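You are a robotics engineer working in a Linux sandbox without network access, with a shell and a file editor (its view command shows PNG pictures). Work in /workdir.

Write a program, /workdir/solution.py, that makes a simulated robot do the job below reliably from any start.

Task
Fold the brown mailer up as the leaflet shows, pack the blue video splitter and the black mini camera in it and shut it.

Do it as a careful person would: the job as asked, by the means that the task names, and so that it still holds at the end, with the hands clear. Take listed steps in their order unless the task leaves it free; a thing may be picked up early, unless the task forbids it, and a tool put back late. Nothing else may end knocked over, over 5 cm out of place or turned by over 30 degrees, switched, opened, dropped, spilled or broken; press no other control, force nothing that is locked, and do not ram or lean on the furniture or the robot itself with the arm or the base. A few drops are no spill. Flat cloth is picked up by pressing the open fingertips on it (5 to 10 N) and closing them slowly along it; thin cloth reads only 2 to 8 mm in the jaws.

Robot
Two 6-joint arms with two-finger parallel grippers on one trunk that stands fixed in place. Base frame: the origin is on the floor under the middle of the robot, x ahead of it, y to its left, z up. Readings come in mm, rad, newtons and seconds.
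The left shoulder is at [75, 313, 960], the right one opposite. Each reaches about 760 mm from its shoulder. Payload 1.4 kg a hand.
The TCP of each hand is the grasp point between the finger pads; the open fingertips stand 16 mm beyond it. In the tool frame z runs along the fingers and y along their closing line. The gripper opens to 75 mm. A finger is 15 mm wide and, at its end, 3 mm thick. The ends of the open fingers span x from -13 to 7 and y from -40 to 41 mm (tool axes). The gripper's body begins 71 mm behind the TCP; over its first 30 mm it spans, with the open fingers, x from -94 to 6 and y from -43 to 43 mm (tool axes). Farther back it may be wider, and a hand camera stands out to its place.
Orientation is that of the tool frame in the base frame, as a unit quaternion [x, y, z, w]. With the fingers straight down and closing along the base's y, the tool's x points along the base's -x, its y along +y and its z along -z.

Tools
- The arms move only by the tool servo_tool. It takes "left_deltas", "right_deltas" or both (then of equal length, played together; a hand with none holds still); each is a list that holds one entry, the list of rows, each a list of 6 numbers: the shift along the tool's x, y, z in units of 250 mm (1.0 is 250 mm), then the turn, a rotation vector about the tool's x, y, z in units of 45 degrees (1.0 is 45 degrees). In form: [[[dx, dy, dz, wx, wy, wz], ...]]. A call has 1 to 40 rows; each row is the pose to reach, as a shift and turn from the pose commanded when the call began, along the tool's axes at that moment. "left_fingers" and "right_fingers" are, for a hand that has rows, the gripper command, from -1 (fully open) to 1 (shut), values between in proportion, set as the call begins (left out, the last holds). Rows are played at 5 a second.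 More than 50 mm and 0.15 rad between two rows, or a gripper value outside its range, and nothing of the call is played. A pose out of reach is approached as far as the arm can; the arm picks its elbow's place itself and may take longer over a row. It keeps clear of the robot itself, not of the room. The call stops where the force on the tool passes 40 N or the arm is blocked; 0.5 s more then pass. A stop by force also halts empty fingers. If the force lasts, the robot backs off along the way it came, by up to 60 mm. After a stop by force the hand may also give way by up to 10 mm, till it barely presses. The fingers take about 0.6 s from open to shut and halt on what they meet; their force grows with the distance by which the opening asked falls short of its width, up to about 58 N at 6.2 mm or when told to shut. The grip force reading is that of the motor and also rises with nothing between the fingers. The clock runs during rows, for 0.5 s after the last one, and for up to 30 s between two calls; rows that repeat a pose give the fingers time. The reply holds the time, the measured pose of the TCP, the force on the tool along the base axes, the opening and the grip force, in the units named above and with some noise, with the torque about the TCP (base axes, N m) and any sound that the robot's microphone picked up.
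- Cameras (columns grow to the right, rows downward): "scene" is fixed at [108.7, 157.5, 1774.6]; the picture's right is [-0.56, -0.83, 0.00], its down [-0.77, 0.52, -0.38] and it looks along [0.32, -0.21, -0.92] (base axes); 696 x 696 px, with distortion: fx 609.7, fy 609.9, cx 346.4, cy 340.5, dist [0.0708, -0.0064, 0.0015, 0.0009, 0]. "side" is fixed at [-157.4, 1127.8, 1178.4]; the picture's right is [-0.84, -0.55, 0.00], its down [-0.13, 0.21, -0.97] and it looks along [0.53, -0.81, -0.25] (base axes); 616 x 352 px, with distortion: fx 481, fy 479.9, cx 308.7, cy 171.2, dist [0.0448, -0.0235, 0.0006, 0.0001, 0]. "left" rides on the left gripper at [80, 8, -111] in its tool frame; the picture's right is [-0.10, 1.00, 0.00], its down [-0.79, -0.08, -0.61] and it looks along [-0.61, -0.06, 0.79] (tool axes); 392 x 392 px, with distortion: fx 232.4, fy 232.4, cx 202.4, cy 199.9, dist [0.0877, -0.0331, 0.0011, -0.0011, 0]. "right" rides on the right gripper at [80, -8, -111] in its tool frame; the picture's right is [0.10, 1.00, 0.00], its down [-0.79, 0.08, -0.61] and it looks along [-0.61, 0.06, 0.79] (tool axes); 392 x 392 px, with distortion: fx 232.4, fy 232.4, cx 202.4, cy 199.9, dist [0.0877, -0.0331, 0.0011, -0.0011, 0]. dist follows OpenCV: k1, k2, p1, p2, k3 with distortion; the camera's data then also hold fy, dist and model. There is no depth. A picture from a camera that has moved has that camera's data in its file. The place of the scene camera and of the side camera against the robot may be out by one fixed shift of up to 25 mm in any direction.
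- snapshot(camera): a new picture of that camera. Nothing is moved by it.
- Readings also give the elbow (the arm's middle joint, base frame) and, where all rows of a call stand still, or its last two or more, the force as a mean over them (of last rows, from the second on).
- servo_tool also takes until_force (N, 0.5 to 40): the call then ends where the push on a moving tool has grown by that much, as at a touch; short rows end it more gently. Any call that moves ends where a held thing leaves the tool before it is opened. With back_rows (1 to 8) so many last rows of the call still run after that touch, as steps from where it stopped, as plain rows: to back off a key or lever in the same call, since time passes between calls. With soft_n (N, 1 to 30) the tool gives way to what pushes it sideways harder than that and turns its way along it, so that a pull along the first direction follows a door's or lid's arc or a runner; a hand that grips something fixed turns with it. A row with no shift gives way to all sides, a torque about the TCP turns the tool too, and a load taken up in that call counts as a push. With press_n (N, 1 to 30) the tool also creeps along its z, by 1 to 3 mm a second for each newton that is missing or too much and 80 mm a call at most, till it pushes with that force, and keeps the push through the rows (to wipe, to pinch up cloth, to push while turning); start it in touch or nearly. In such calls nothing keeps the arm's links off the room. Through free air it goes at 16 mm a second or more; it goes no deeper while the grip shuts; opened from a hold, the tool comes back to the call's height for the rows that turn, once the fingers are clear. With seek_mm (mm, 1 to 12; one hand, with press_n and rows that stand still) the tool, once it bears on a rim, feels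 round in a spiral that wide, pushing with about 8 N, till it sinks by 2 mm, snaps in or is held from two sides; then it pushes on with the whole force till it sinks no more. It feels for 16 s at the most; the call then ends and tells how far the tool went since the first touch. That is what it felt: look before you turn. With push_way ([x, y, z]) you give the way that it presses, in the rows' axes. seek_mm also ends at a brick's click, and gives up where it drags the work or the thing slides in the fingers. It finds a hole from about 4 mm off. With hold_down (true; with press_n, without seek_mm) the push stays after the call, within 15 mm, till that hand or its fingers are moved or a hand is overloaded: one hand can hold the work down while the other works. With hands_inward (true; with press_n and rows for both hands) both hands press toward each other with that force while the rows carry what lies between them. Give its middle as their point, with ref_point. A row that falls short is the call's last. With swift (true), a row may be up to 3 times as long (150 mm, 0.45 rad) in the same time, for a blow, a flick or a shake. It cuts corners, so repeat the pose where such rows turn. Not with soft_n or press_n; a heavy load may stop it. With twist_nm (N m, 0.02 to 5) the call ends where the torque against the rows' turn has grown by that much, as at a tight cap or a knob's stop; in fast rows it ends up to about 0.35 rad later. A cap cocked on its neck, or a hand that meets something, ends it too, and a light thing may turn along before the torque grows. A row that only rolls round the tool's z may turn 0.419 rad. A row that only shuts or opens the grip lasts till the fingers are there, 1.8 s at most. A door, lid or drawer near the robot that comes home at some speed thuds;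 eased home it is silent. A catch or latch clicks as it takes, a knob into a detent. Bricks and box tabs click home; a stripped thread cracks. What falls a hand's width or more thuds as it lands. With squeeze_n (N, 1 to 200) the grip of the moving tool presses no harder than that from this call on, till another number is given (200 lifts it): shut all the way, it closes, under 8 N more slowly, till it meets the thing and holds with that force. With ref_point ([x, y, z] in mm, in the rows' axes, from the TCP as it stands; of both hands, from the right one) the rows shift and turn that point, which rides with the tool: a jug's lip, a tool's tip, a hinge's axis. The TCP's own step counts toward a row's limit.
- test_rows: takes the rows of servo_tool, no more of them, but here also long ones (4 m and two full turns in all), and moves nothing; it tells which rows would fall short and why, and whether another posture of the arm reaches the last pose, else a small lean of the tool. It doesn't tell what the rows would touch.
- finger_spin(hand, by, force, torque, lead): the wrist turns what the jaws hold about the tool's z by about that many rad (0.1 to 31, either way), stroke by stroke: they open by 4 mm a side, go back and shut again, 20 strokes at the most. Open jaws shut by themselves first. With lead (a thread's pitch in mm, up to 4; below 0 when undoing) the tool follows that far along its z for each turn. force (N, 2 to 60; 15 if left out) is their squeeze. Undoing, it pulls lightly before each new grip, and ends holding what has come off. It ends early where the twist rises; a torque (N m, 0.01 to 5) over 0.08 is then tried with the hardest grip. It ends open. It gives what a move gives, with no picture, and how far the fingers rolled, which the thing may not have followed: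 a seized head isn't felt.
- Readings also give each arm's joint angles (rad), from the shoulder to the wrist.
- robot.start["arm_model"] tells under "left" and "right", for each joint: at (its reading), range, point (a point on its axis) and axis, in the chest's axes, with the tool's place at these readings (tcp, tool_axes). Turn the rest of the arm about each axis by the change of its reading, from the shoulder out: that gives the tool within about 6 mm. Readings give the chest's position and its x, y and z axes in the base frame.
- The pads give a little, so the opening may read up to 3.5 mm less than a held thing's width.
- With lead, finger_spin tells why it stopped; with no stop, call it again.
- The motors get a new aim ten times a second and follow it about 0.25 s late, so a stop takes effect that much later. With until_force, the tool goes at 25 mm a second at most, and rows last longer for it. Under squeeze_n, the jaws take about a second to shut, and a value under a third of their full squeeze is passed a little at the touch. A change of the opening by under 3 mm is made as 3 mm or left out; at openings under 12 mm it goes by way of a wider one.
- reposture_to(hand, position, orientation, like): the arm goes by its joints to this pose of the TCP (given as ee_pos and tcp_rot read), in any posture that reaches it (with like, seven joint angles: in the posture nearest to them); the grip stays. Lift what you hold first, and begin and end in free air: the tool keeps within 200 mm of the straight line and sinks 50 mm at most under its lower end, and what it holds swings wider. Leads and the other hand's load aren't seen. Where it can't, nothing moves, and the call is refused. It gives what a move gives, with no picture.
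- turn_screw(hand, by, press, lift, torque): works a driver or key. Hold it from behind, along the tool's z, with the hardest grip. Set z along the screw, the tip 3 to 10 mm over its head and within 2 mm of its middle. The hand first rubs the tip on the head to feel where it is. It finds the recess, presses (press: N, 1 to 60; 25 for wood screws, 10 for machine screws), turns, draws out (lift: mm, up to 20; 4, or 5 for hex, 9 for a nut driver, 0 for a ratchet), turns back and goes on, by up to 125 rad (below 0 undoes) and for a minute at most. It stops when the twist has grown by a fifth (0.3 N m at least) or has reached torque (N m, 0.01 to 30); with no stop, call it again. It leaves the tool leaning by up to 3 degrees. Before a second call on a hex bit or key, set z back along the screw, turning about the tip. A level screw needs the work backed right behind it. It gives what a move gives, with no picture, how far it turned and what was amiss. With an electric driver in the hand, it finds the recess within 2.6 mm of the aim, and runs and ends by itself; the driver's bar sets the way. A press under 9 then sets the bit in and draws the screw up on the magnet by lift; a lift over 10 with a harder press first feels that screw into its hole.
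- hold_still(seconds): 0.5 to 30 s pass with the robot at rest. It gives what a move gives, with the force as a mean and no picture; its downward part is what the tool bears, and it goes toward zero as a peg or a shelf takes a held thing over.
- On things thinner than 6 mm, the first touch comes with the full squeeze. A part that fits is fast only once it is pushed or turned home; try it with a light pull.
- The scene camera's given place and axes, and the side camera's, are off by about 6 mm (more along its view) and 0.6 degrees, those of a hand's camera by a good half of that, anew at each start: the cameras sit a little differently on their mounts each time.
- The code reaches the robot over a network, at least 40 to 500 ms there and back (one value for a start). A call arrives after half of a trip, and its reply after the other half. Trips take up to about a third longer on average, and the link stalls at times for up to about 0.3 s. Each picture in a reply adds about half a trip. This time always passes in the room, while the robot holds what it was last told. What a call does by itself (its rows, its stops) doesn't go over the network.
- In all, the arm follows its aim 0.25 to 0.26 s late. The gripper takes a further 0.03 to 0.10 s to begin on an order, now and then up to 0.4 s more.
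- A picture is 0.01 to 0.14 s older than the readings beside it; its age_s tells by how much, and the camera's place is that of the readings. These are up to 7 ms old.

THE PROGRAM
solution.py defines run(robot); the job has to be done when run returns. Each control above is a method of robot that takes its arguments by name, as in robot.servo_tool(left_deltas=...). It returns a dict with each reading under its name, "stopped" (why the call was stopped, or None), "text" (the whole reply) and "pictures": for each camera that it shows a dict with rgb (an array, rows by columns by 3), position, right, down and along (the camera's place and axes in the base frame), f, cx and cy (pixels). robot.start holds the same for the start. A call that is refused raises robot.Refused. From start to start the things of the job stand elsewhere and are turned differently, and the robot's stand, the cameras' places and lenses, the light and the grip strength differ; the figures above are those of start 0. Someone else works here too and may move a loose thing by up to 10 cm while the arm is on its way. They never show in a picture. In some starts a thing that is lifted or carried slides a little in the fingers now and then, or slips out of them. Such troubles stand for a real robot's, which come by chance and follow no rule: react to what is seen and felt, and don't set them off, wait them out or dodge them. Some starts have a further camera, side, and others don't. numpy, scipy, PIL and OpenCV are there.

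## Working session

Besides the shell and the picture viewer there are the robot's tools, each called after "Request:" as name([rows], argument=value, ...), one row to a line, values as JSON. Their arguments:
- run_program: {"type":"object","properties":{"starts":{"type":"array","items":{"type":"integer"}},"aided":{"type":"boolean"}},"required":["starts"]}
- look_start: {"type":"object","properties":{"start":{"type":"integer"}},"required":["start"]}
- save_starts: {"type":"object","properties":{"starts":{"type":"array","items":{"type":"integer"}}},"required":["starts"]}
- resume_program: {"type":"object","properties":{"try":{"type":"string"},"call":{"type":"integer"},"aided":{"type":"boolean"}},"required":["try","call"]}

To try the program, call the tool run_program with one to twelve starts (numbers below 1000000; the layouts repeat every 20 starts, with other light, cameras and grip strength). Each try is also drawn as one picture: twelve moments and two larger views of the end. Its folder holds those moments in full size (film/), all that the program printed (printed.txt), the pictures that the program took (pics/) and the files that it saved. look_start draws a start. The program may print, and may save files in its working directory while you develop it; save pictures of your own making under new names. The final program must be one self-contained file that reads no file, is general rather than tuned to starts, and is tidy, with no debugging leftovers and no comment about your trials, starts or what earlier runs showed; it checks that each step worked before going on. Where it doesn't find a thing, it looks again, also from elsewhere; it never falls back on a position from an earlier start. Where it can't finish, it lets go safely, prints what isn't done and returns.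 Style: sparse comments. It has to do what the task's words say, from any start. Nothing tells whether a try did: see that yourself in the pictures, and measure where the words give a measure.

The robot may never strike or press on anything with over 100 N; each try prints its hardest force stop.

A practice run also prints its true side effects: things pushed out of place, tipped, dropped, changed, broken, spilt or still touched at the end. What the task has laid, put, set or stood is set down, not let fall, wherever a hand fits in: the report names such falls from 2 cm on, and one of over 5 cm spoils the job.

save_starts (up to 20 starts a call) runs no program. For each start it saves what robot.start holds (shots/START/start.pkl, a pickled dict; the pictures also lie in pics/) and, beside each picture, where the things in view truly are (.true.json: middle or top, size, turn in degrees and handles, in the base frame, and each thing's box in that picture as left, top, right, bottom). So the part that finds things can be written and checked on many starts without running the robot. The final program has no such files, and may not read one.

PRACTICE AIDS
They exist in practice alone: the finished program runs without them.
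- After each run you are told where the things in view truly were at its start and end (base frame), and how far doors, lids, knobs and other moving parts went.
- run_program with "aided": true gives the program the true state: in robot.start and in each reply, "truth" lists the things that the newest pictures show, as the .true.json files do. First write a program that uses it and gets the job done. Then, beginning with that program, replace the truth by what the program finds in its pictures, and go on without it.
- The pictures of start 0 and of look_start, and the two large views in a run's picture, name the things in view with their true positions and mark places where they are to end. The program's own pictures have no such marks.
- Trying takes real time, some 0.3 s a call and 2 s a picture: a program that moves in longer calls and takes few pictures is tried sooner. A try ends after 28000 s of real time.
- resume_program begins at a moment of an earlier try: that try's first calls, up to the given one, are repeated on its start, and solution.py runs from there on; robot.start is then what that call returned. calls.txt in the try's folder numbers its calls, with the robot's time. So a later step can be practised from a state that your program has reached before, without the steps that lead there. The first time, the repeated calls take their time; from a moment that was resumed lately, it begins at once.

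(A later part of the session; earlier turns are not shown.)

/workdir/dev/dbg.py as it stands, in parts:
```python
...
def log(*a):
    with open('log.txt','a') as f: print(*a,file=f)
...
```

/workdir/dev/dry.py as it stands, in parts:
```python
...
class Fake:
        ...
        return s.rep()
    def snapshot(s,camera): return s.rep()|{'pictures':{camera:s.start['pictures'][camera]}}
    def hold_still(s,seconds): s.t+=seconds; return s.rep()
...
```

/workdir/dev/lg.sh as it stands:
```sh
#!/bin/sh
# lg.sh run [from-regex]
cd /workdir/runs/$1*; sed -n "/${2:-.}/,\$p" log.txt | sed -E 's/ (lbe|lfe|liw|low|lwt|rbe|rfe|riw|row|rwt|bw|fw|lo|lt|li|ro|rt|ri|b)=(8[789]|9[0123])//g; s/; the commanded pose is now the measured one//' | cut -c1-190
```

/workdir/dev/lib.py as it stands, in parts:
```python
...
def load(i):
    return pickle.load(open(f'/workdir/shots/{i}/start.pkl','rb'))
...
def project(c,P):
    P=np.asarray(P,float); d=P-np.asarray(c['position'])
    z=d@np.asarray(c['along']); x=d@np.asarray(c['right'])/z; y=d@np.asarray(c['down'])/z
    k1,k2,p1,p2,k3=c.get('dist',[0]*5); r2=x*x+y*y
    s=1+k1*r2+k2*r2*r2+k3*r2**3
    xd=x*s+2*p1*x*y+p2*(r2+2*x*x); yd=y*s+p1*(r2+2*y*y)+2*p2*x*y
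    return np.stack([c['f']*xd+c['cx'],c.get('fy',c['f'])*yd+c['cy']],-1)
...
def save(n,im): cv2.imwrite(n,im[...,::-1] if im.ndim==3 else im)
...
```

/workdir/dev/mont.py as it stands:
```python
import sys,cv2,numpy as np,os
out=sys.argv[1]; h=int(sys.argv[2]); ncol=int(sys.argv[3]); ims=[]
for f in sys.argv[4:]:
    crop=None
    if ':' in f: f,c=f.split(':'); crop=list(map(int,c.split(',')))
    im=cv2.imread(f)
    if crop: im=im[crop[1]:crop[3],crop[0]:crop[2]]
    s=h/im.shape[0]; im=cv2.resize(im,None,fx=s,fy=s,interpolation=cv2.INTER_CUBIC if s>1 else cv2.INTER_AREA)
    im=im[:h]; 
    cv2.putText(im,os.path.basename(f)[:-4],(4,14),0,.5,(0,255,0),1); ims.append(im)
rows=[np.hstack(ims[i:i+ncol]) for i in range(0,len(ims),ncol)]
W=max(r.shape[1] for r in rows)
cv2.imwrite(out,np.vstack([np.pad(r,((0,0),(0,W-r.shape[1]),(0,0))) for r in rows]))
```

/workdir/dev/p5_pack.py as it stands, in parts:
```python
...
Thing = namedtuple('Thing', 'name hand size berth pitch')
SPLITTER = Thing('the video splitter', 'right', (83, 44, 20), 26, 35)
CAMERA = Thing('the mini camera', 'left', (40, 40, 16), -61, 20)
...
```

View /tmp/a.png

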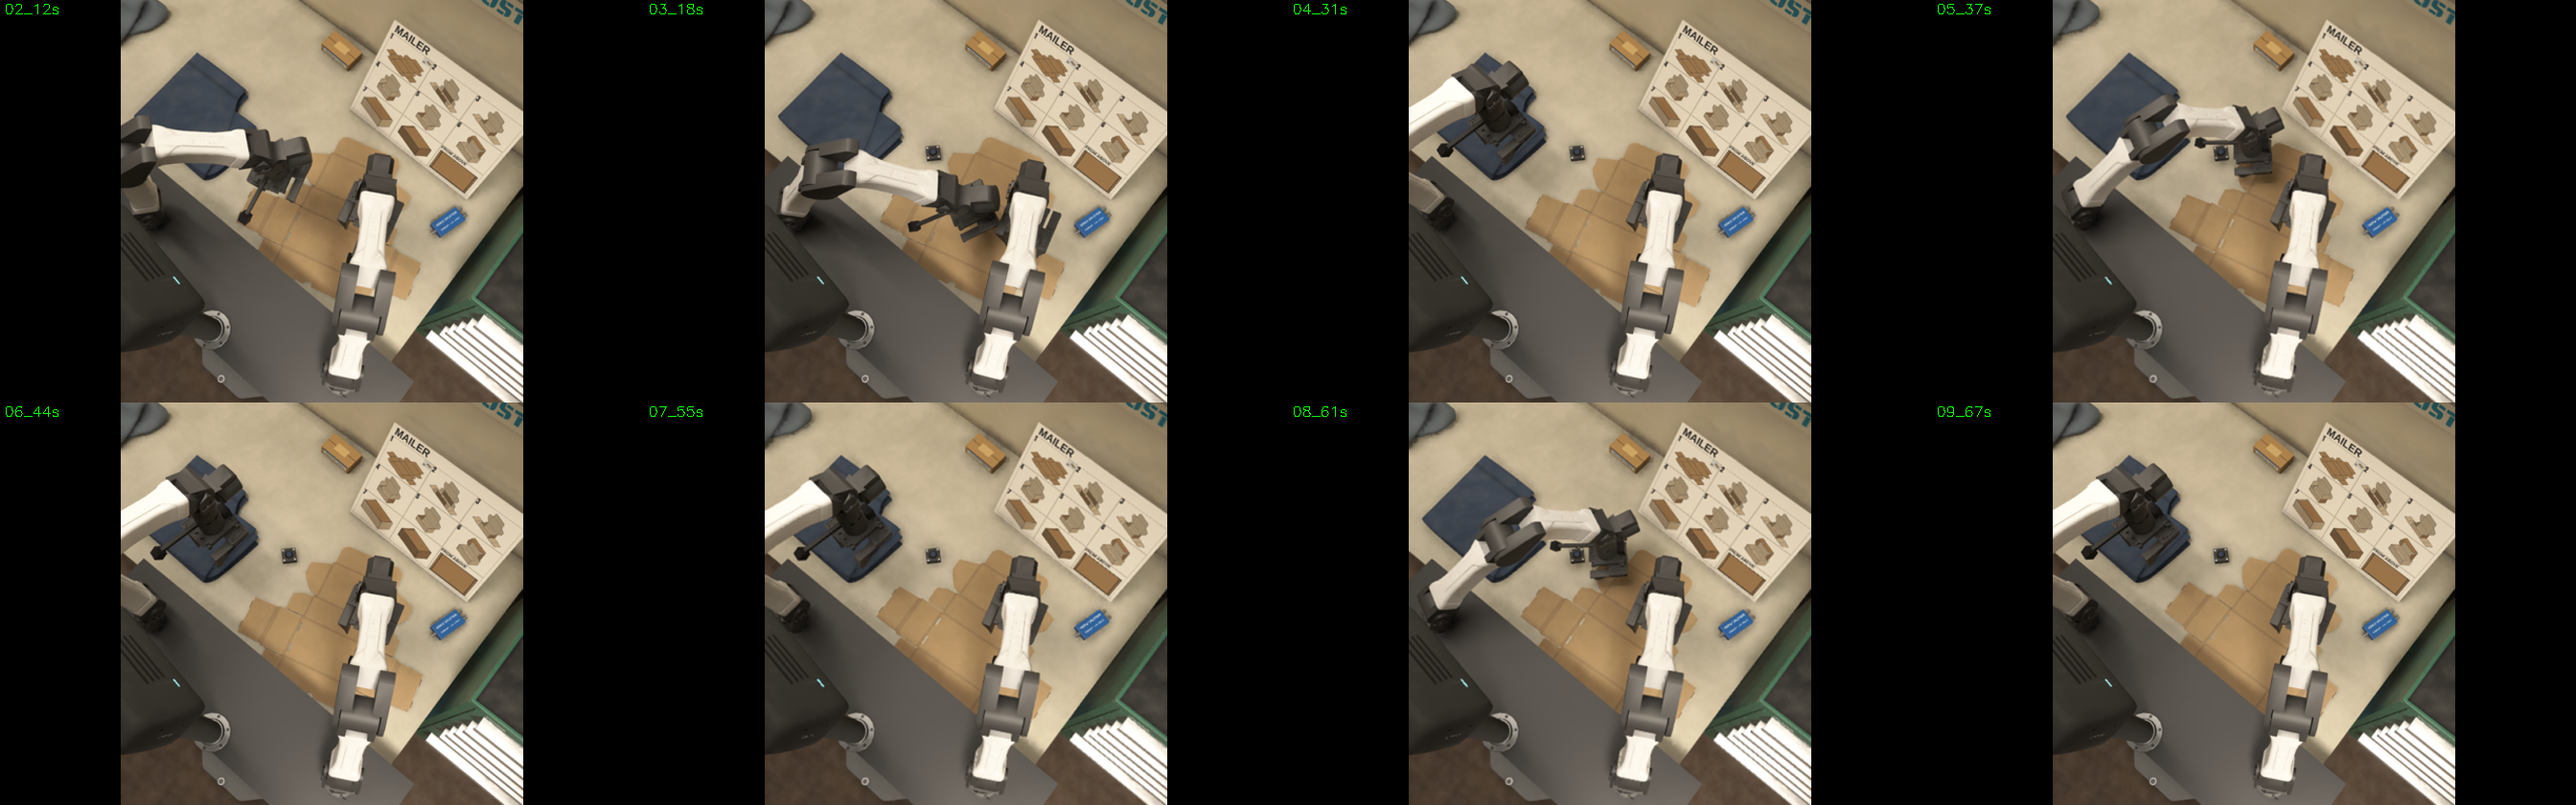

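```bash
cd /workdir/dev && sh lg.sh 030_start156 "== flap" | cut -c1-175 | head -16; echo; sh lg.sh 030_start177 "== sides" | cut -c1-185 | grep -v "^  see" | head -40
```

```text
== flap call 219 wall 1398
route:10 #220 411s R 106,-56,101 e1,-1,-1 F3,0,0 w45/0 l=-0 llw=52 lwt=85 rlw=52 @377,58,-95
  see right OK 219 236 pose 372.9,61.5,-94.7 moved -2.9,0.6,0.2 f=90 lw=56 lt=85 li=94 rfe=94 rw=55
   TEXT ["right hand out of reach, approached as far as the arm can: row 2 (row 2: the arm would meet the robot's body; short by 7.0 mm and 0.0 rad)"]
crease_fla:4 #222 412s R 108,-42,89 e3,-34,39 F2,-1,1 w45/0 l=-0 llw=52 lwt=85 rlw=52 @377,58,-95
   TEXT ["right hand out of reach, approached as far as the arm can: row 1 (row 1: the arm would meet the robot's body; short by 26.0 mm and 0.0 rad)"]
crease_fla:5 #223 414s R 109,-42,87 e4,-34,37 F2,-0,1 w0/42 l=-0 llw=52 lwt=85 rlw=52 @377,58,-95
   TEXT ["right hand out of reach, approached as far as the arm can: row 1 (row 1: the arm would meet the robot's body; short by 29.0 mm and 0.0 rad)"]
crease_fla:5 #224 415s R 109,-42,87 e4,-34,37 F0,-1,0 w40/0 l=-0 llw=52 lwt=85 rlw=52 @377,58,-95
  UPSET ('left', 'right')
back_off:5 #225 417s L -145,0,192 e0,-0,-0 F0,-1,-1 w30/0 | R 108,-42,87 e-0,-0,-0 F2,-0,0 w48/0 l=-0 llw=52 lwt=85 rlw=52 @377,58,-95
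back_off:6 #226 418s L -157,-16,217 e-0,0,3 F2,-0,-1 w30/0 | R 108,-66,106 e-0,-3,-4 F0,0,-1 w48/0 l=-0 llw=52 lwt=85 rlw=52 @377,58,-95
back_off:7 #227 419s L -158,-15,236 e-0,1,2 F1,1,-1 w30/0 | R 110,-65,137 e1,-3,-3 F-1,0,-1 w48/0 l=-0 llw=52 lwt=85 rlw=52 @377,58,-95
  AGAIN flap
route:10 #228 421s R 109,-57,98 e4,-2,-4 F-1,-1,1 w45/0 l=-0 llw=52 lwt=85 rlw=52 @377,58,-95
  see right OK 210 233 pose 374.1,61.3,-94.9 moved 1.2,-0.2,-0.2 f=89 lw=56 lt=85 li=94 rfe=94 rw=54

== sides call 129 wall 887
side_wall:4 #130 258s L -216,-22,99 e-1,0,-1 F1,-3,-1 w60/0 fw=83 low=15 row=16 @374,59,-89
  MEASURE left left outer 16 true 15 lead 22.9
lift:7 #132 261s L -228,-11,28 e-2,1,-2 F0,-0,1 w60/0 fw=83 low=15 row=16 @374,59,-89
lift:8 #133 266s L -124,-14,121 e4,-2,-1 F-2,1,-1 w60/0 liw=7 low=61 lwt=8 row=16 @374,59,-89
lift:10 #134 268s L -160,-13,144 e0,1,2 F-0,2,-1 w60/0 fw=83 row=16 @374,59,-89
  MEASURE left left outer 25 true nan lead 45.4
side_wall:15 #136 274s L -105,-12,125 e3,0,-1 F-3,-3,-1 w0/40 liw=6 lwt=7 row=16 @374,59,-88
side_wall:18 #137 276s L -77,-8,100 e5,4,2 F-2,-1,2 w0/40 l=-1 liw=13 lwt=35 row=16 @374,59,-88
side_wall:19 #138 277s L -95,-9,99 e13,3,4 F2,2,2 w60/0 liw=11 lwt=48 row=16 @373,58,-88
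side_wall:20 #139 279s L -97,-14,35 e3,-2,-3 F-1,-0,4 w60/0 fw=84 liw=47 row=16 @373,58,-88
side_wall:22 #140 281s L -97,26,29 e4,-8,-4 F-1,-2,2 w42/0 fw=84 liw=54 rbe=84 rfe=84 row=16 @386,65,-95
side_wall:23 #141 283s L -104,31,31 e1,-3,-0 F-1,-3,2 w9/52 liw=112 lwt=68 rbe=85 rfe=84 row=16 @391,59,-95
side_wall:24 #142 284s L -104,31,31 e1,-3,-0 F-1,-1,3 w10/8 liw=112 lwt=68 rbe=85 rfe=84 row=16 @391,59,-95
side_wall:27 #143 287s L -107,23,9 e-2,-11,-9 F-1,1,16 w10/6 liw=105 lwt=76 rbe=85 rfe=84 row=16 @391,59,-95
   TEXT ["left hand out of reach, approached as far as the arm can: row 1 (row 1: the arm would meet the robot's body; short by 16.0 mm and 0.052 rad)"]
side_wall:27 #144 288s L -107,22,8 e-2,-12,-8 F1,2,17 w10/6 liw=104 lwt=76 rbe=85 rfe=84 row=16 @391,59,-95
   TEXT ["left hand out of reach, approached as far as the arm can: row 1 (row 1: the arm would meet the robot's body; short by 37.0 mm and 0.122 rad)"]
side_wall:28 #145 289s L -107,22,8 e-0,0,-4 F1,2,18 w10/6 liw=104 lwt=76 rbe=85 rfe=84 row=16 @391,59,-95
side_wall:29 #146 290s L -103,18,4 e2,-16,-28 F6,1,7 w30/0 fw=83 liw=103 lwt=76 rbe=85 rfe=84 row=16 @391,59,-95
   TEXT ["left hand out of reach, approached as far as the arm can: row 1 (row 1: the arm would meet the robot's body; short by 4.0 mm and 0.0 rad)"]
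side_wall:30 #147 291s L -108,1,2 e-3,9,-48 F4,5,5 w30/0 fw=83 liw=103 lwt=76 rfe=84 row=15 @383,63,-92
side_wall:4 #148 294s L -240,-55,88 e-25,-33,-12 F0,-4,1 w60/0 fw=83 l=-1 lwt=74 row=15 @372,58,-86
  MEASURE left left outer 55 true 90 lead 39.6
side_wall:15 #150 299s L -95,-8,153 e13,4,27 F-2,-1,-1 w0/38 fw=83 liw=105 lwt=74 row=15 @372,58,-86
side_wall:18 #151 301s L -60,-4,127 e22,8,29 F-1,-2,-0 w0/38 l=-1 liw=105 lwt=74 row=15 @372,58,-86
side_wall:19 #152 302s L -87,-3,124 e21,9,29 F1,2,0 w60/0 liw=105 lwt=74 row=15 @372,58,-86
side_wall:20 #153 304s L -93,-10,56 e7,2,18 F-0,-1,1 w60/0 liw=105 lwt=74 row=15 @372,58,-86
side_wall:22 #154 306s L -92,41,56 e9,7,23 F-0,-0,3 w42/0 liw=105 lwt=74 row=15 @372,58,-86
side_wall:23 #155 308s L -101,44,55 e4,10,24 F1,0,1 w9/52 liw=106 lwt=74 row=15 @372,58,-86
side_wall:24 #156 309s L -101,44,55 e4,10,24 F-1,1,1 w9/9 liw=105 lwt=74 row=15 @372,58,-86
   TEXT ['heard: click, click']
side_wall:27 #157 312s L -101,32,29 e4,-2,11 F0,4,7 w10/5 liw=100 lwt=80 row=15 @372,58,-86
side_wall:28 #158 314s L -98,27,44 e3,-5,11 F2,3,-8 w11/6 liw=99 lwt=80 rbe=96 rfe=97 row=15 @368,57,-83 tilt 3
side_wall:29 #159 315s L -94,44,62 e11,10,30 F1,2,-0 w30/0 liw=99 lwt=80 rbe=95 rfe=95 row=15 @368,57,-83 tilt 1
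side_wall:30 #160 317s L -91,3,79 e14,11,29 F1,2,-3 w30/0 liw=99 lwt=80 rbe=95 rfe=95 row=15 @368,57,-83 tilt 1
side_walls:2 #161 319s L -92,2,79 e13,10,29 F0,1,-1 w0/40 liw=99 lwt=80 rbe=95 rfe=95 row=15 @368,57,-84 tilt 1
side_walls:2 #162 320s L -92,2,79 e13,10,29 F1,1,-1 w40/0 liw=99 lwt=80 rbe=95 rfe=95 row=15 @368,57,-84
FAILED
== fail call 162 wall 1117
```

```bash
cd /workdir/dev && python3 - <<'E'
import pickle,re
for st in (109,156,177,62):
    R=pickle.load(open(f'../runs/030_start{st}/log.pkl','rb')); k=0
    for e in R:
        t=e['r'].get('text','')
        m=re.search(r'.*(out of reach|stopped in).*',t)
        if m and k<3: k+=1; print(st,e['n'],m[0][:420], '| stopped:',e['r']['stopped'])
E
sh lg.sh 030_start62 "== sides" | cut -c1-185 | grep -v "^  see" | tail -16
```

```text
109 14 left hand out of reach, approached as far as the arm can: row 9 (row 9: the arm would meet the other arm; short by 24.0 mm and 0.122 rad) | stopped: None
109 16 left hand out of reach, approached as far as the arm can: row 1 (row 1: the arm would meet the other arm; short by 28.0 mm and 0.14 rad) | stopped: None
109 17 left hand out of reach, approached as far as the arm can: row 1 (row 1: the arm would meet the other arm; short by 26.0 mm and 0.14 rad) | stopped: None
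156 222 right hand out of reach, approached as far as the arm can: row 2 (row 2: the arm would meet the robot's body; short by 7.0 mm and 0.0 rad) | stopped: None
156 223 right hand out of reach, approached as far as the arm can: row 1 (row 1: the arm would meet the robot's body; short by 26.0 mm and 0.0 rad) | stopped: None
156 224 right hand out of reach, approached as far as the arm can: row 1 (row 1: the arm would meet the robot's body; short by 29.0 mm and 0.0 rad) | stopped: None
177 144 left hand out of reach, approached as far as the arm can: row 1 (row 1: the arm would meet the robot's body; short by 16.0 mm and 0.052 rad) | stopped: None
177 145 left hand out of reach, approached as far as the arm can: row 1 (row 1: the arm would meet the robot's body; short by 37.0 mm and 0.122 rad) | stopped: None
177 147 left hand out of reach, approached as far as the arm can: row 1 (row 1: the arm would meet the robot's body; short by 4.0 mm and 0.0 rad) | stopped: None
62 134 left hand out of reach, approached as far as the arm can: row 2 (row 2: the arm would meet the robot's body; short by 7.0 mm and 0.017 rad) | stopped: None
62 135 stopped in row 2 (right hand): the force on the tool passed its limit at 40 N (the readings are from after the stop); the commanded pose is now the measured one | stopped: stopped in row 2 (right hand): the force on the tool passed its limit at 40 N (the readings are from after the stop); the commanded pose is now the measured one
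side_wall:29 #131 248s L -105,34,34 e-0,-0,2 F0,-1,-1 w30/0 row=16 @386,106,-86
side_wall:30 #132 250s L -104,-11,49 e1,-3,-1 F1,-0,-2 w30/0 row=16 @386,106,-86
side_walls:2 #133 251s L -104,-13,48 e1,-5,-2 F-0,1,-0 w9/54 row=16 @386,105,-86
   TEXT ["left hand out of reach, approached as far as the arm can: row 2 (row 2: the arm would meet the robot's body; short by 7.0 mm and 0.017 rad)"]
side_walls:3 #134 253s L -105,-14,47 e-0,-6,-3 F1,2,5 w9/54 row=15 @386,105,-86
   TEXT ['stopped in row 2 (right hand): the force on the tool passed its limit at 40 N (the readings are from after the stop); the commanded pose is now the me']
leave_ear:2 #135 254s R 106,17,23 e0,0,0 F-0,0,2 w18/0 rfe=82 row=15 @387,106,-86
FAILED
== fail call 135 wall 906
  UPSET ('left', 'right')
back_off:5 #136 255s L -106,-14,47 e-1,-2,-1 F-0,-0,1 w30/0 | R 107,17,22 e1,-0,-0 F1,-1,2 w30/0 rfe=82 row=15 @387,106,-86
back_off:6 #137 257s L -104,-34,71 e1,-2,-1 F1,3,-1 w30/0 | R 108,-12,35 e2,-6,-7 F-2,2,-1 w30/0 rfe=82 row=15 @385,105,-86
back_off:7 #138 258s L -103,-33,138 e2,-1,-2 F0,1,-1 w30/0 | R 106,-10,134 e1,-4,-6 F1,-0,-1 w30/0 l=-1 rfe=82 row=15 @385,105,-86
route:10 #139 261s L -202,-133,249 e-2,0,-1 F1,-2,-2 w75/0 l=-1 rfe=82 row=15 @385,105,-86
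route:10 #140 263s R 380,-161,252 e1,-0,2 F0,-3,-3 w75/0 l=-1 @385,105,-86
== end call 140 wall 923
```

```bash
cd /workdir/dev && sh lg.sh 030_start84 "== front" | cut -c1-165 | grep -v "^  see" | head -12; echo;  sh lg.sh 030_start41 "== square" | cut -c1-175 | grep -v "^  see" | sed -n '7,28p'; echo; sh lg.sh 030_start131 "== square" | cut -c1-185 | grep -v "^  see" | grep -E "raise_back:11|rock|square_up|==|TEXT|side_wall|hold_back|leave_ear"
```

```text
== front call 82 wall 462
front_wall:4 #83 149s L -62,-116,78 e-0,-1,-2 F-0,1,1 w40/0 bw=46 fw=16 l=-1 @398,66,-89
  MEASURE left front 16 true 16 lead 20.1
lift:7 #85 151s L -64,-118,8 e-1,-3,-1 F1,-1,2 w40/0 bw=46 fw=12 l=-1 @398,66,-89
lift:8 #86 154s L -66,-65,49 e-3,-10,-6 F-1,-8,2 w40/2 bw=45 fw=58 l=-1 @401,67,-91
lift:10 #87 156s L -65,-102,70 e1,-0,1 F-0,1,-2 w40/0 bw=45 fw=27 l=-1 @401,67,-91
  MEASURE left front 29 true 27 lead 26.5
   TEXT ['stopped in row 7 (right hand): the force on the tool passed its limit at 40 N (the readings are from after the stop); the commanded pose is now the me']
front_wall:14 #89 159s L -59,-124,25 e0,0,0 F1,0,-0 w0/42 bw=45 fw=26 l=-1 @402,68,-91
  UPSET ('left',)
back_off:5 #90 160s R 55,25,-1 e3,-4,-4 F-0,-1,26 w31/0 bw=45 fw=26 l=-1 @402,68,-91
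back_off:5 #91 162s L -59,-123,25 e-0,0,0 F1,1,-0 w0/43 bw=45 fw=26 l=-1 @402,68,-91

take:4 #44 75s R 105,92,27 e0,-1,-2 F1,-0,1 w45/0 l=0 @390,34,-120
take:5 #45 76s R 106,91,25 e1,-2,-4 F3,-1,1 w2/51 l=0 @390,34,-120
raise_back:11 #46 80s L -104,65,49 e1,-1,0 F0,2,0 w2/50 | R 105,61,44 e0,-1,-2 F1,-3,3 w2/51 bw=45 l=0 @393,26,-89
raise_back:17 #47 82s L -103,64,49 e2,-2,1 F1,3,-3 w24/0 bw=45 l=0 @393,26,-89
raise_back:19 #48 84s L -106,56,45 e-1,-1,1 F-3,-7,1 w24/0 bw=45 l=0 @393,26,-89
raise_back:20 #49 86s L -106,56,45 e-1,-0,1 F-1,-4,0 w2/51 bw=45 l=0 @393,26,-89
raise_back:17 #50 87s R 104,64,44 e-1,1,-1 F2,-3,1 w24/0 bw=45 l=0 @393,26,-89
raise_back:19 #51 89s R 105,57,44 e0,-0,1 F4,-7,-0 w24/0 bw=45 l=0 @393,26,-89
raise_back:20 #52 91s R 105,58,44 e0,0,1 F1,-4,0 w2/51 bw=45 l=0 @393,26,-89
raise_back:11 #53 94s L -105,25,29 e-0,-2,-0 F-0,-0,1 w2/51 | R 103,27,35 e-2,-1,6 F-0,-2,8 w2/51 @394,26,-89
   TEXT ['stopped in row 8 (right hand): the force on the tool passed its limit at 40 N (the readings are from after the stop); the commanded pose is now the me']
rock:9 #54 96s L -108,35,67 e0,0,0 F-1,0,-2 w2/51 | R 102,35,74 e0,0,0 F0,-1,2 w2/51 @420,29,-88 tilt 25
  UPSET ('left', 'right')
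back_off:5 #55 98s L -109,34,65 e-1,-1,-2 F0,-1,-1 w30/0 | R 102,36,74 e0,0,-0 F-1,-0,2 w30/0 bw=34 @411,29,-88
back_off:6 #56 99s L -107,4,72 e1,-2,-3 F-0,2,-3 w30/0 | R 104,5,74 e2,-1,-7 F-1,2,-3 w30/0 bw=34 fw=6 @411,29,-88
back_off:7 #57 101s L -104,6,139 e4,-1,-1 F-1,-0,-2 w30/0 | R 102,6,138 e0,0,-2 F0,-0,-2 w30/0 bw=34 fw=6 @411,29,-88
  AGAIN square
take:2 #58 104s L -105,2,59 e-0,-1,-5 F-0,-2,1 w45/0 bw=34 fw=6 @411,29,-88
take:4 #60 106s L -106,24,27 e-1,-2,-1 F-1,-3,2 w45/0 bw=34 fw=6 @411,29,-88
take:5 #61 107s L -105,25,26 e-0,-0,-2 F-2,-2,1 w0/32 bw=34 fw=6 @411,29,-88
take:5 #62 109s L -104,26,27 e1,0,-1 F0,-2,1 w40/0 bw=34 fw=6 @411,29,-88
  UPSET ('left',)

== square call 52 wall 230
raise_back:11 #62 115s L -98,42,42 e7,-2,-1 F0,-5,7 w2/55 | R 115,47,39 e10,2,-4 F3,1,2 w2/55 bw=70 @396,52,-92
raise_back:11 #69 128s L -104,22,33 e1,-3,5 F0,-2,6 w2/55 | R 109,25,26 e4,-0,-2 F-2,2,2 w2/55 @400,57,-91
rock:9 #70 132s L -102,30,72 e3,-6,-4 F1,-4,7 w2/55 | R 112,34,66 e7,-2,-10 F1,2,3 w2/55 @425,56,-92 tilt 31
rock:10 #71 134s L -106,35,36 e-1,10,8 F-2,-3,7 w2/55 | R 108,31,30 e3,5,2 F2,-5,1 w2/55 bw=86 @404,63,-93
leave_ear:2 #72 136s R 106,28,29 e1,2,1 F2,-2,0 w35/0 bw=86 @404,63,-93
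leave_ear:3 #73 137s R 103,-0,106 e-2,1,1 F-2,4,-0 w35/0 bw=86 l=-1 @404,63,-93
square_up:4 #74 139s L -106,57,46 e-1,11,5 F-1,-4,2 w2/55 bw=53 l=-1 @404,63,-93 tilt 1
square_up:8 #76 146s R 57,30,1 e5,-3,-2 F1,1,27 w31/0 bw=53 fw=13 l=-1 @404,62,-92
leave_ear:2 #77 148s L -108,41,42 e-2,2,0 F-0,-2,1 w35/0 bw=45 fw=13 @404,62,-92
leave_ear:3 #78 150s L -106,41,129 e1,1,2 F-0,4,0 w35/0 bw=45 fw=13 l=-1 @404,62,-92
== front call 79 wall 486
== fears call 88 wall 576
== hold call 112 wall 808
raise_back:11 #124 241s L -104,24,33 e1,-2,5 F0,-1,8 w2/55 | R 106,26,31 e1,-2,1 F1,-0,11 w2/54 lfe=94 rfe=94 @397,62,-93 tilt 2
rock:9 #125 245s L -85,7,37 e-7,19,12 F-1,-0,7 w2/55 | R 87,-5,160 e-0,4,5 F3,2,3 w2/55 low=36 rbe=86 @373,48,-99 tilt 37
rock:10 #126 247s L -94,25,31 e11,-2,3 F-2,-7,4 w2/55 | R 119,33,31 e14,5,1 F2,1,4 w2/55 bw=86 lbe=85 liw=-3 low=4 lwt=-4 rbe=94 rfe=98 @398,45,-91
rock:9 #127 250s L -84,-8,154 e4,3,1 F-1,0,2 w2/55 | R 83,-4,29 e4,5,3 F0,1,6 w2/55 bw=86 low=-5 row=36 @365,82,-92 tilt 36
rock:10 #128 253s L -110,26,32 e-5,-1,4 F-0,-0,10 w2/55 | R 102,28,31 e-3,0,1 F1,-1,0 w2/54 bw=86 low=10 lwt=3 row=15 @395,68,-93
hold_back_:8 #129 254s R 104,25,28 e-1,-3,-2 F2,-3,14 w2/55 bw=86 low=10 lwt=3 row=15 @395,68,-93
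leave_ear:2 #130 256s L -109,24,28 e-4,-2,-0 F-1,-1,2 w35/0 bw=86 low=10 lwt=3 row=15 @396,68,-93
leave_ear:3 #131 257s L -106,-6,103 e-1,-1,0 F1,4,-0 w35/0 bw=86 low=10 lwt=3 row=15 @396,68,-93
== sides call 131 wall 995
side_wall:4 #132 260s L -216,-22,100 e-1,-0,-0 F1,-4,-1 w60/0 bw=86 liw=3 low=10 lwt=3 row=15 @396,68,-93
   TEXT ['stopped in row 4 (left hand): the force on the tool passed its limit at 40 N (the readings are from after the stop); the commanded pose is now the mea']
side_wall:4 #139 271s L -215,-23,98 e-0,-1,-2 F2,-5,-0 w60/0 bw=86 fw=83 liw=3 low=10 lwt=3 row=15 @395,69,-92
   TEXT ['stopped in row 4 (left hand): the force on the tool passed its limit at 40 N (the readings are from after the stop); the commanded pose is now the mea']
== fail call 141 wall 1067
== end call 146 wall 1092
```

```bash
cd /workdir/dev && python3 - <<'E'
from lib import *
from scipy.spatial.transform import Rotation as Rot
ims=[]
for i in (0,3,9):
    s=load(i)
    for cam in ('side','scene'):
        if cam not in s['pictures']: continue
        c=s['pictures'][cam]; p=np.array(s['left_ee_pos']); R=Rot.from_quat(s['left_tcp_rot']).as_matrix()
        m=project(c,p+R@(30,0,-110)); k=5 if cam=='side' else 3; h=int(300/k)
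        M=np.array([[k,0,300-k*m[0]],[0,k,300-k*m[1]]]); im=cv2.warpAffine(np.clip(c['rgb']*1.0,0,255).astype(np.uint8),M,(600,600),flags=cv2.INTER_CUBIC)
        im=(255*(im/255.)**.6).astype(np.uint8)
        for x in (0,50,100,150):
            for z in (16,-50,-100,-150,-200):
                q=project(c,p+R@(x,0,z))@M[:,:2].T+M[:,2]; cv2.circle(im,tuple(q.astype(int)),2,(255,0,0),-1); cv2.putText(im,f'{x},{z}',tuple(q.astype(int)+3),0,.3,(255,255,0),1)
        ims.append(im)
print(len(ims))
save('/tmp/a.png',np.hstack(ims[:3]))
E
```

```text
6
```

View /tmp/a.png

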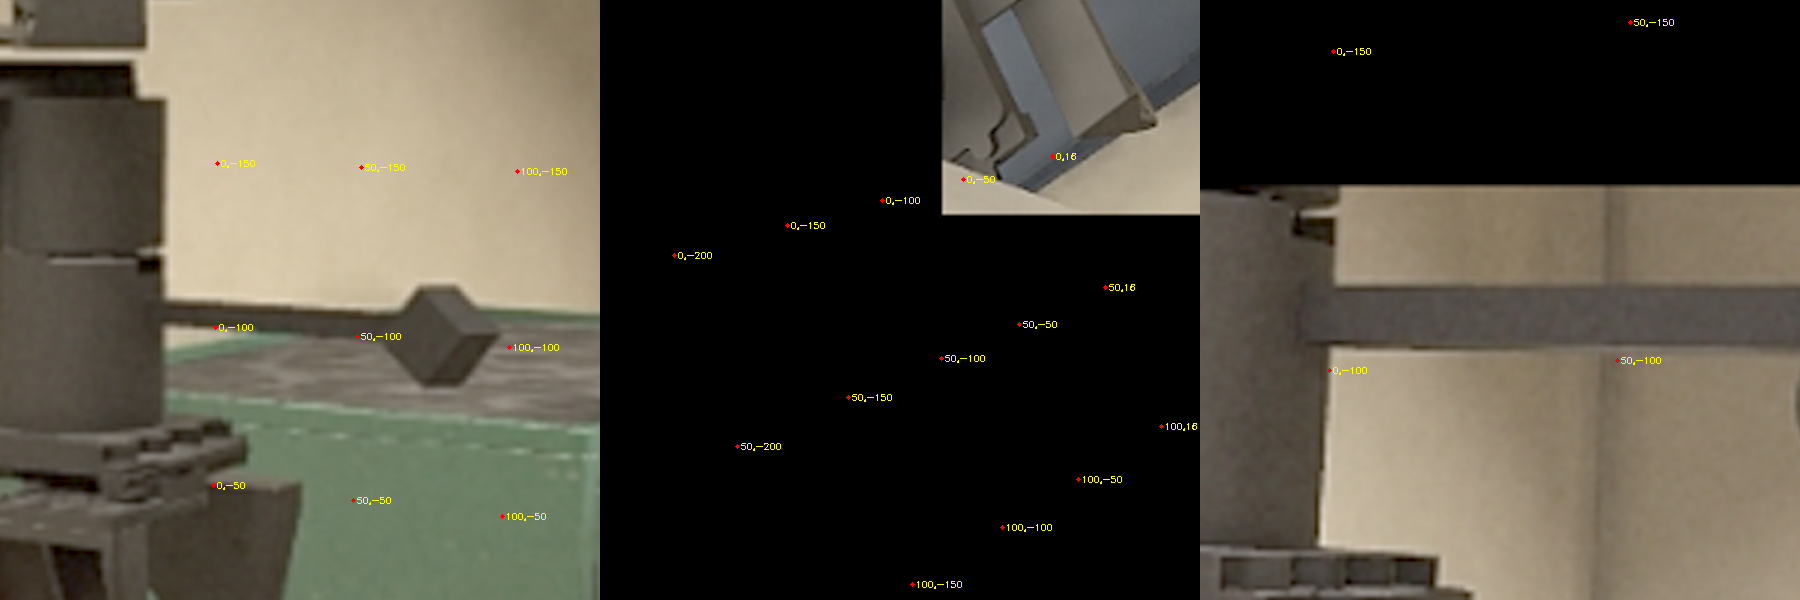

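```bash
cd /workdir/dev && cat > cam.py <<'E'
import pickle,sys,numpy as np
from scipy.spatial.transform import Rotation as Rot
for spec in sys.argv[1:]:
    st,ns=spec.split(':'); R=pickle.load(open(f'/workdir/runs/{st}/log.pkl','rb'))
    for e in R:
        if str(e['n']) in ns.split(',') and 'left_ee_pos' in e['r']:
            o=[]
            for h in('left','right'):
                r=e['r']; M=Rot.from_quat(r[h+'_tcp_rot']).as_matrix(); p=np.array(r[h+'_ee_pos'])
                o.append(f"{h[0]} tip {np.round(p+M@(0,0,16))} lean {np.degrees(np.arccos(-M[2,2])):.0f} cam {np.round(p+M@(92,0,-120))} wrist {np.round(p+M@(-44,0,-166))} q4 {r[h+'_joint angles'][4]:.2f}")
            print(st[-3:],e['n'],' | '.join(o))
E
python3 cam.py 030_start41:46,53,54 030_start131:69,70,124,133 030_start84:71,72,73,89 030_start156:222,224 030_start177:143,144 030_start62:134 | sed 's/\.//g;s/  */ /g'; sh lg.sh 030_start131 "== sides" | cut -c1-150 | head -8; python3 mont.py /tmp/a.png 500 3 ../runs/030_start131/film/1[01]*.png ../runs/030_start131/fit133_left.png
```

```text
t41 46 l tip [460 130 787] lean 57 cam [296 123 782] wrist [330 127 922] q4 -068 | r tip [457 -69 792] lean 36 cam [303 -75 848] wrist [386 -76 965] q4 010
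t41 53 l tip [420 131 768] lean 41 cam [261 124 809] wrist [333 128 934] q4 -025 | r tip [420 -67 785] lean 49 cam [258 -74 806] wrist [313 -76 938] q4 -033
t41 54 l tip [431 133 803] lean 73 cam [274 124 756] wrist [270 127 899] q4 -129 | r tip [424 -69 827] lean 81 cam [275 -71 759] wrist [252 -78 901] q4 -142
131 69 l tip [422 156 782] lean 35 cam [269 168 841] wrist [355 166 956] q4 -010 | r tip [420 -49 762] lean 30 cam [273 -42 834] wrist [367 -45 942] q4 023
131 70 l tip [423 157 828] lean 75 cam [268 168 775] wrist [260 170 918] q4 -143 | r tip [432 -50 799] lean 69 cam [272 -44 760] wrist [277 -43 904] q4 -086
131 124 l tip [424 156 785] lean 42 cam [265 168 825] wrist [337 166 950] q4 -029 | r tip [424 -47 767] lean 48 cam [261 -41 789] wrist [318 -42 921] q4 -023
t84 71 l tip [410 176 770] lean 20 cam [277 177 865] wrist [388 170 956] q4 027 | r tip [414 -40 773] lean 21 cam [279 -37 866] wrist [388 -38 958] q4 047
t84 72 l tip [407 175 763] lean 29 cam [261 177 838] wrist [358 169 943] q4 001 | r tip [411 -37 767] lean 30 cam [263 -35 839] wrist [358 -37 947] q4 024
t84 73 l tip [417 178 797] lean 67 cam [256 183 766] wrist [266 171 908] q4 -123 | r tip [419 -33 804] lean 69 cam [259 -36 768] wrist [266 -39 911] q4 -084
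t84 89 l tip [282 133 762] lean 14 cam [264 248 878] wrist [250 122 946] q4 019 | r tip [431 15 746] lean 25 cam [ 429 -126 831] wrist [435 -22 930] q4 056
156 222 l tip [387 200 936] lean 44 cam [268 309 970] wrist [ 317 265 1097] q4 041 | r tip [326 -44 832] lean 43 cam [167 -27 868] wrist [234 -34 995] q4 028
156 224 l tip [387 200 936] lean 44 cam [268 309 970] wrist [ 317 265 1097] q4 041 | r tip [325 -44 831] lean 43 cam [166 -27 867] wrist [234 -33 994] q4 028
177 143 l tip [392 165 750] lean 44 cam [232 167 785] wrist [298 168 912] q4 -055 | r tip [410 -54 762] lean 46 cam [248 -51 792] wrist [311 -54 921] q4 -023
177 144 l tip [391 165 750] lean 44 cam [231 167 784] wrist [297 168 912] q4 -055 | r tip [410 -54 762] lean 46 cam [248 -51 792] wrist [311 -54 921] q4 -023
t62 134 l tip [361 211 782] lean 39 cam [204 196 830] wrist [280 204 951] q4 -027 | r tip [408 19 775] lean 52 cam [244 13 786] wrist [292 1 921] q4 -030
== sides call 131 wall 995
side_wall:4 #132 260s L -216,-22,100 e-1,-0,-0 F1,-4,-1 w60/0 bw=86 liw=3 low=10 lwt=3 row=15 @396,68,-93
  see left OK 243 265 pose 388.4,77.9,-90.2 moved -3.3,9.1,0.0 f=85 b=86 lbe=94 lo=14 ro=14
  see left OK 243 265 pose 388.3,78.4,-90.3 moved -0.1,0.5,-0.0 f=84 b=86 lbe=95 lo=14 ro=14
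  MEASURE left left outer 14 true 10 lead 19.3
   TEXT ['stopped in row 4 (left hand): the force on the tool passed its limit at 40 N (the readings are from after the stop); the commanded pose is n
lift:7 #134 262s L -227,-12,38 e0,0,0 F1,-0,1 w60/0 bw=85 fw=83 liw=3 low=9 lwt=3 row=15 @398,70,-92 tilt 2
  UPSET ('left',)
```

View /tmp/a.png

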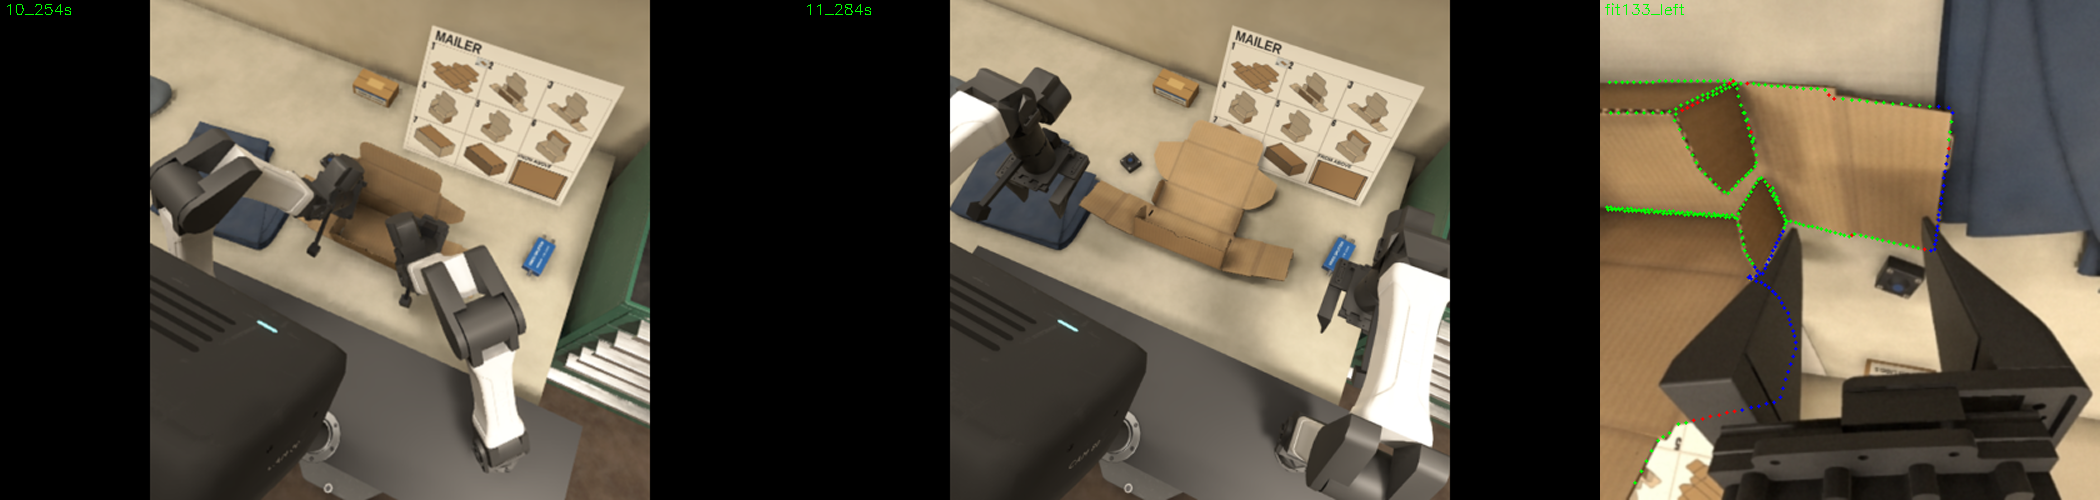

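```bash
cd /workdir/dev && grep -H EDGE ../runs/030*/log.txt | sed 's/.*start//'; for s in 20 84 156 62; do echo $s; sh lg.sh 030_start$s "== sides" | grep -E "side_wall:(15|19|2[0-9])|click" | sed -E 's/^side_wall//; s/ #[0-9]+ [0-9]+s//; s/ (row|low|fw|rfe|lfe|rbe|lbe|l)=-?[0-9]+//g' | cut -c1-100 | grep -vE "^:(24|29|19)"; done
```

```text
109/log.txt:  EDGE -379.0 -358
131/log.txt:  EDGE -262.0 -358
156/log.txt:  EDGE -283.0 -258
177/log.txt:  EDGE -277.0 -258
20/log.txt:  EDGE -235.0 -208
41/log.txt:  EDGE -325.0 -308
62/log.txt:  EDGE -223.0 -208
84/log.txt:  EDGE -265.0 -258
20
:15 L -105,-10,127 e3,2,2 F-1,-1,1 w0/44 bw=85 liw=6 lwt=7 @379,97,-94 tilt 1
:20 L -98,-16,35 e2,-4,-3 F0,0,3 w60/0 liw=42 lwt=94 @379,97,-94
:22 L -93,25,25 e8,-9,-8 F2,-1,2 w42/1 bw=85 liw=54 lwt=94 @379,97,-94
:23 L -105,30,28 e0,-4,-3 F0,-2,3 w8/58 liw=112 lwt=68 @381,95,-95
   TEXT ['heard: click, click']
:27 L -104,20,11 e1,-14,-7 F0,-2,24 w9/5 @381,95,-95
:28 L -103,25,20 e0,5,5 F-1,3,-1 w9/6 @380,96,-94
:15 R 104,-10,127 e-4,2,2 F4,-3,-0 w0/45 riw=6 rwt=7 @377,96,-94
:20 R 94,-13,37 e-6,-1,-1 F1,-1,3 w60/0 riw=34 rwt=99 @377,96,-94
:22 R 91,29,33 e-10,-5,0 F-1,-1,3 w42/1 riw=44 rwt=98 @378,96,-94
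:23 R 102,34,34 e-3,0,3 F-2,-1,2 w8/58 riw=110 rwt=70 @380,99,-93
   TEXT ['heard: click, click']
:27 R 104,28,18 e-1,-6,-0 F1,-2,21 w9/6 @380,99,-93
:28 R 100,29,22 e-4,1,0 F1,2,-0 w10/7 @380,99,-93
84
:15 L -105,-11,125 e3,1,-0 F-2,-1,-1 w0/42 bw=86 liw=6 lwt=7 @387,75,-92
:20 L -97,-14,35 e3,-2,-3 F1,2,2 w60/0 liw=47 @387,75,-92
:22 L -94,23,25 e7,-11,-8 F0,-2,2 w42/1 bw=86 liw=60 @387,75,-92
:23 L -105,28,27 e0,-6,-4 F1,-2,4 w8/56 liw=112 lwt=68 @389,74,-93
   TEXT ['heard: click, click']
:27 L -106,22,13 e-1,-12,-5 F0,-2,25 w9/5 @389,74,-93
:28 L -104,25,20 e2,3,3 F-1,3,-0 w9/6 @388,75,-92
:15 R 104,-10,127 e-4,2,2 F5,-2,-1 w0/39 riw=6 rwt=7 @387,74,-93
:20 R 95,-13,36 e-5,-1,-2 F-2,2,2 w60/1 riw=38 rwt=99 @387,74,-92
:22 R 91,27,32 e-10,-7,-1 F-0,-1,3 w42/1 riw=46 rwt=98 @387,74,-92
:23 R 101,35,34 e-4,1,3 F-2,-0,1 w8/56 riw=110 rwt=70 @389,77,-91
   TEXT ['heard: click, click']
:27 R 103,27,15 e-2,-7,-3 F-1,0,21 w9/4 @389,77,-91
:28 R 99,28,22 e-4,1,2 F-4,4,-2 w10/5 @388,76,-92
156
:15 L -106,-10,127 e2,2,1 F-2,-3,-1 w0/38 liw=6 lwt=7 @383,55,-92
:20 L -99,-14,35 e1,-2,-3 F0,0,3 w60/0 liw=49 @383,55,-91
:22 L -96,22,26 e5,-12,-7 F0,-1,2 w42/1 liw=62 @383,55,-92
:23 L -104,27,27 e1,-7,-4 F2,-2,3 w8/54 liw=110 lwt=70 @385,54,-92
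   TEXT ['heard: click, click']
:27 L -105,21,12 e-0,-13,-6 F2,-3,24 w10/5 liw=94 lwt=86 @385,54,-92
:28 L -102,25,21 e3,4,5 F-0,3,1 w10/6 @385,54,-92
:15 R 104,-10,126 e-4,2,1 F5,-2,-1 w0/41 liw=94 riw=6 rwt=7 @382,55,-93
:20 R 98,-13,34 e-2,-1,-4 F-0,-0,5 w60/0 liw=94 riw=38 rwt=98 @382,55,-93
:22 R 92,26,29 e-9,-8,-4 F-1,-1,2 w42/1 liw=94 riw=46 rwt=98 @383,55,-92
:23 R 102,32,31 e-3,-2,-0 F-1,-2,-0 w8/54 liw=94 riw=111 rwt=69 @385,59,-91
   TEXT ['heard: click, click']
:27 R 104,26,15 e-1,-8,-3 F-0,-2,21 w10/5 liw=94 riw=94 @385,59,-91
:28 R 100,29,21 e-4,2,3 F-2,3,0 w10/6 liw=94 @385,59,-91
62
:15 L -104,-12,124 e4,0,-1 F-2,-4,-0 w0/42 liw=6 lwt=7 @383,107,-85
:20 L -97,-13,38 e3,-1,-0 F-0,1,3 w60/1 liw=37 lwt=96 @383,106,-85
:22 L -91,24,28 e10,-10,-5 F1,-1,3 w43/1 liw=45 lwt=98 @384,107,-85
:23 L -104,31,30 e1,-3,-1 F-0,-0,2 w8/54 liw=112 lwt=68 @387,105,-87
   TEXT ['heard: click, click']
:27 L -107,23,13 e-2,-11,-5 F-1,-2,24 w10/4 @387,105,-87
:28 L -103,26,20 e4,3,3 F-1,3,-1 w10/4 @386,106,-86
```

```bash
cd /workdir/dev && sh lg.sh 030_start20 "== splitter" | sed -E 's/ (row|low|fw|rfe|lfe|rbe|lbe|l|lwt|rwt|liw|riw)=-?[0-9]+//g; s/the video splitter//' | cut -c1-130 | grep -vE "rise|AGAIN" | head -44
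```

```text
== splitter call 170 wall 1263
  SPOT scene  636,-140,119 0.92 true [('634,-148,750', 117.0, 0)] local 222,273,0
  SPOT scene  637,-139,119 0.92 true [('634,-148,750', 117.0, 0)] local 222,274,0
  GRIP 119,15,18 room 17
route:10 #173 368s R 216,248,72 e0,-1,-1 F2,-3,-0 w64/0 @379,97,-95
  SPOT right  641,-139,118 0.93 true [('634,-148,750', 117.0, 0)] local 222,277,0
pick:16 #175 372s R 219,277,11 e-1,-2,-2 F0,-4,2 w64/0 @379,97,-95
pick:17 #176 374s R 219,277,11 e-1,-1,-2 F0,-0,0 w0/41 @379,97,-95
pick:19 #177 376s R 215,254,71 e-1,1,-1 F-3,5,-0 w0/40 @379,97,-95
route:10 #179 383s R 399,-113,251 e-1,-0,1 F-0,0,-1 w75/0 @379,97,-95
  SPOT scene  645,-52,124 0.90 true [('643,-60,750', 121.0, 0)] local 134,275,0
  SPOT scene  646,-51,124 0.90 true [('643,-60,750', 121.0, 0)] local 133,276,0
  GRIP 124,5,0 room -32
route:10 #182 388s R 167,184,60 e40,-87,-7 F1,-1,1 w75/0 @379,97,-95
  SPOT right  641,-47,126 0.89 true [('643,-60,750', 121.0, 0)] local 130,271,0
pick:16 #184 392s R 169,181,-7 e41,-89,-10 F-1,3,2 w75/0 @379,97,-95
pick:17 #185 394s R 175,175,-0 e46,-95,-2 F0,1,4 w0/43 @379,97,-95
pick:19 #186 396s R 165,180,65 e42,-86,-2 F1,-2,1 w0/43 @379,97,-95
route:10 #188 403s R 403,-115,251 e4,-2,1 F-2,-0,-2 w75/0 @353,91,-114
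  SPOT scene  645,-51,124 0.89 true [('643,-60,750', 121.0, 0)] local 134,275,0
  SPOT scene  646,-51,124 0.90 true [('643,-60,750', 121.0, 0)] local 133,276,0
  GRIP 124,5,0 room -32
route:10 #191 409s R 176,165,29 e49,-106,-38 F-1,5,-2 w75/0 @353,91,-114
  SPOT right  603,-53,139 0.69 true [('643,-60,750', 121.0, 0)] local 138,233,0
  GRIP 319,5,-18 room 20
route:10 #193 417s R 158,229,76 e1,0,2 F-0,0,1 w64/0 @347,94,-117
  SPOT right  650,-53,122 0.94 true [('643,-60,750', 121.0, 0)] local 135,280,0
  GRIP 122,5,0 room -32
route:10 #195 425s R 172,181,47 e44,-94,-19 F-1,-2,0 w75/0 @347,94,-117
  SPOT right  629,-52,125 0.84 true [('643,-60,750', 121.0, 0)] local 135,260,0
pick:16 #197 428s R 172,177,-6 e39,-81,-8 F-1,2,2 w75/0 @347,94,-117
pick:17 #198 430s R 173,176,-0 e40,-82,-2 F0,-1,2 w0/42 @347,94,-117
pick:19 #199 432s R 168,171,48 e40,-84,-19 F1,-1,-2 w0/42 @347,94,-117
route:10 #201 439s R 399,-112,250 e-0,1,0 F-1,-0,-1 w74/0 @347,94,-117
  SPOT scene  644,-51,124 0.90 true [('643,-60,750', 121.0, 0)] local 134,275,0
  SPOT scene  646,-51,124 0.89 true [('643,-60,750', 121.0, 0)] local 133,276,0
  GRIP 124,5,0 room -32
route:10 #204 445s R 170,176,51 e44,-95,-16 F1,0,1 w74/0 @347,94,-117
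  SPOT right  604,-56,127 0.81 true [('643,-60,750', 121.0, 0)] local 141,235,0
  GRIP 307,5,-18 room 21
route:10 #206 452s R 158,227,75 e-1,0,1 F4,-8,-0 w64/0 @347,94,-117
  SPOT right  649,-53,121 0.98 true [('643,-60,750', 121.0, 0)] local 135,279,0
  GRIP 121,5,0 room -32
route:10 #208 460s R 174,180,48 e46,-95,-19 F1,-3,1 w75/0 @347,94,-117
```

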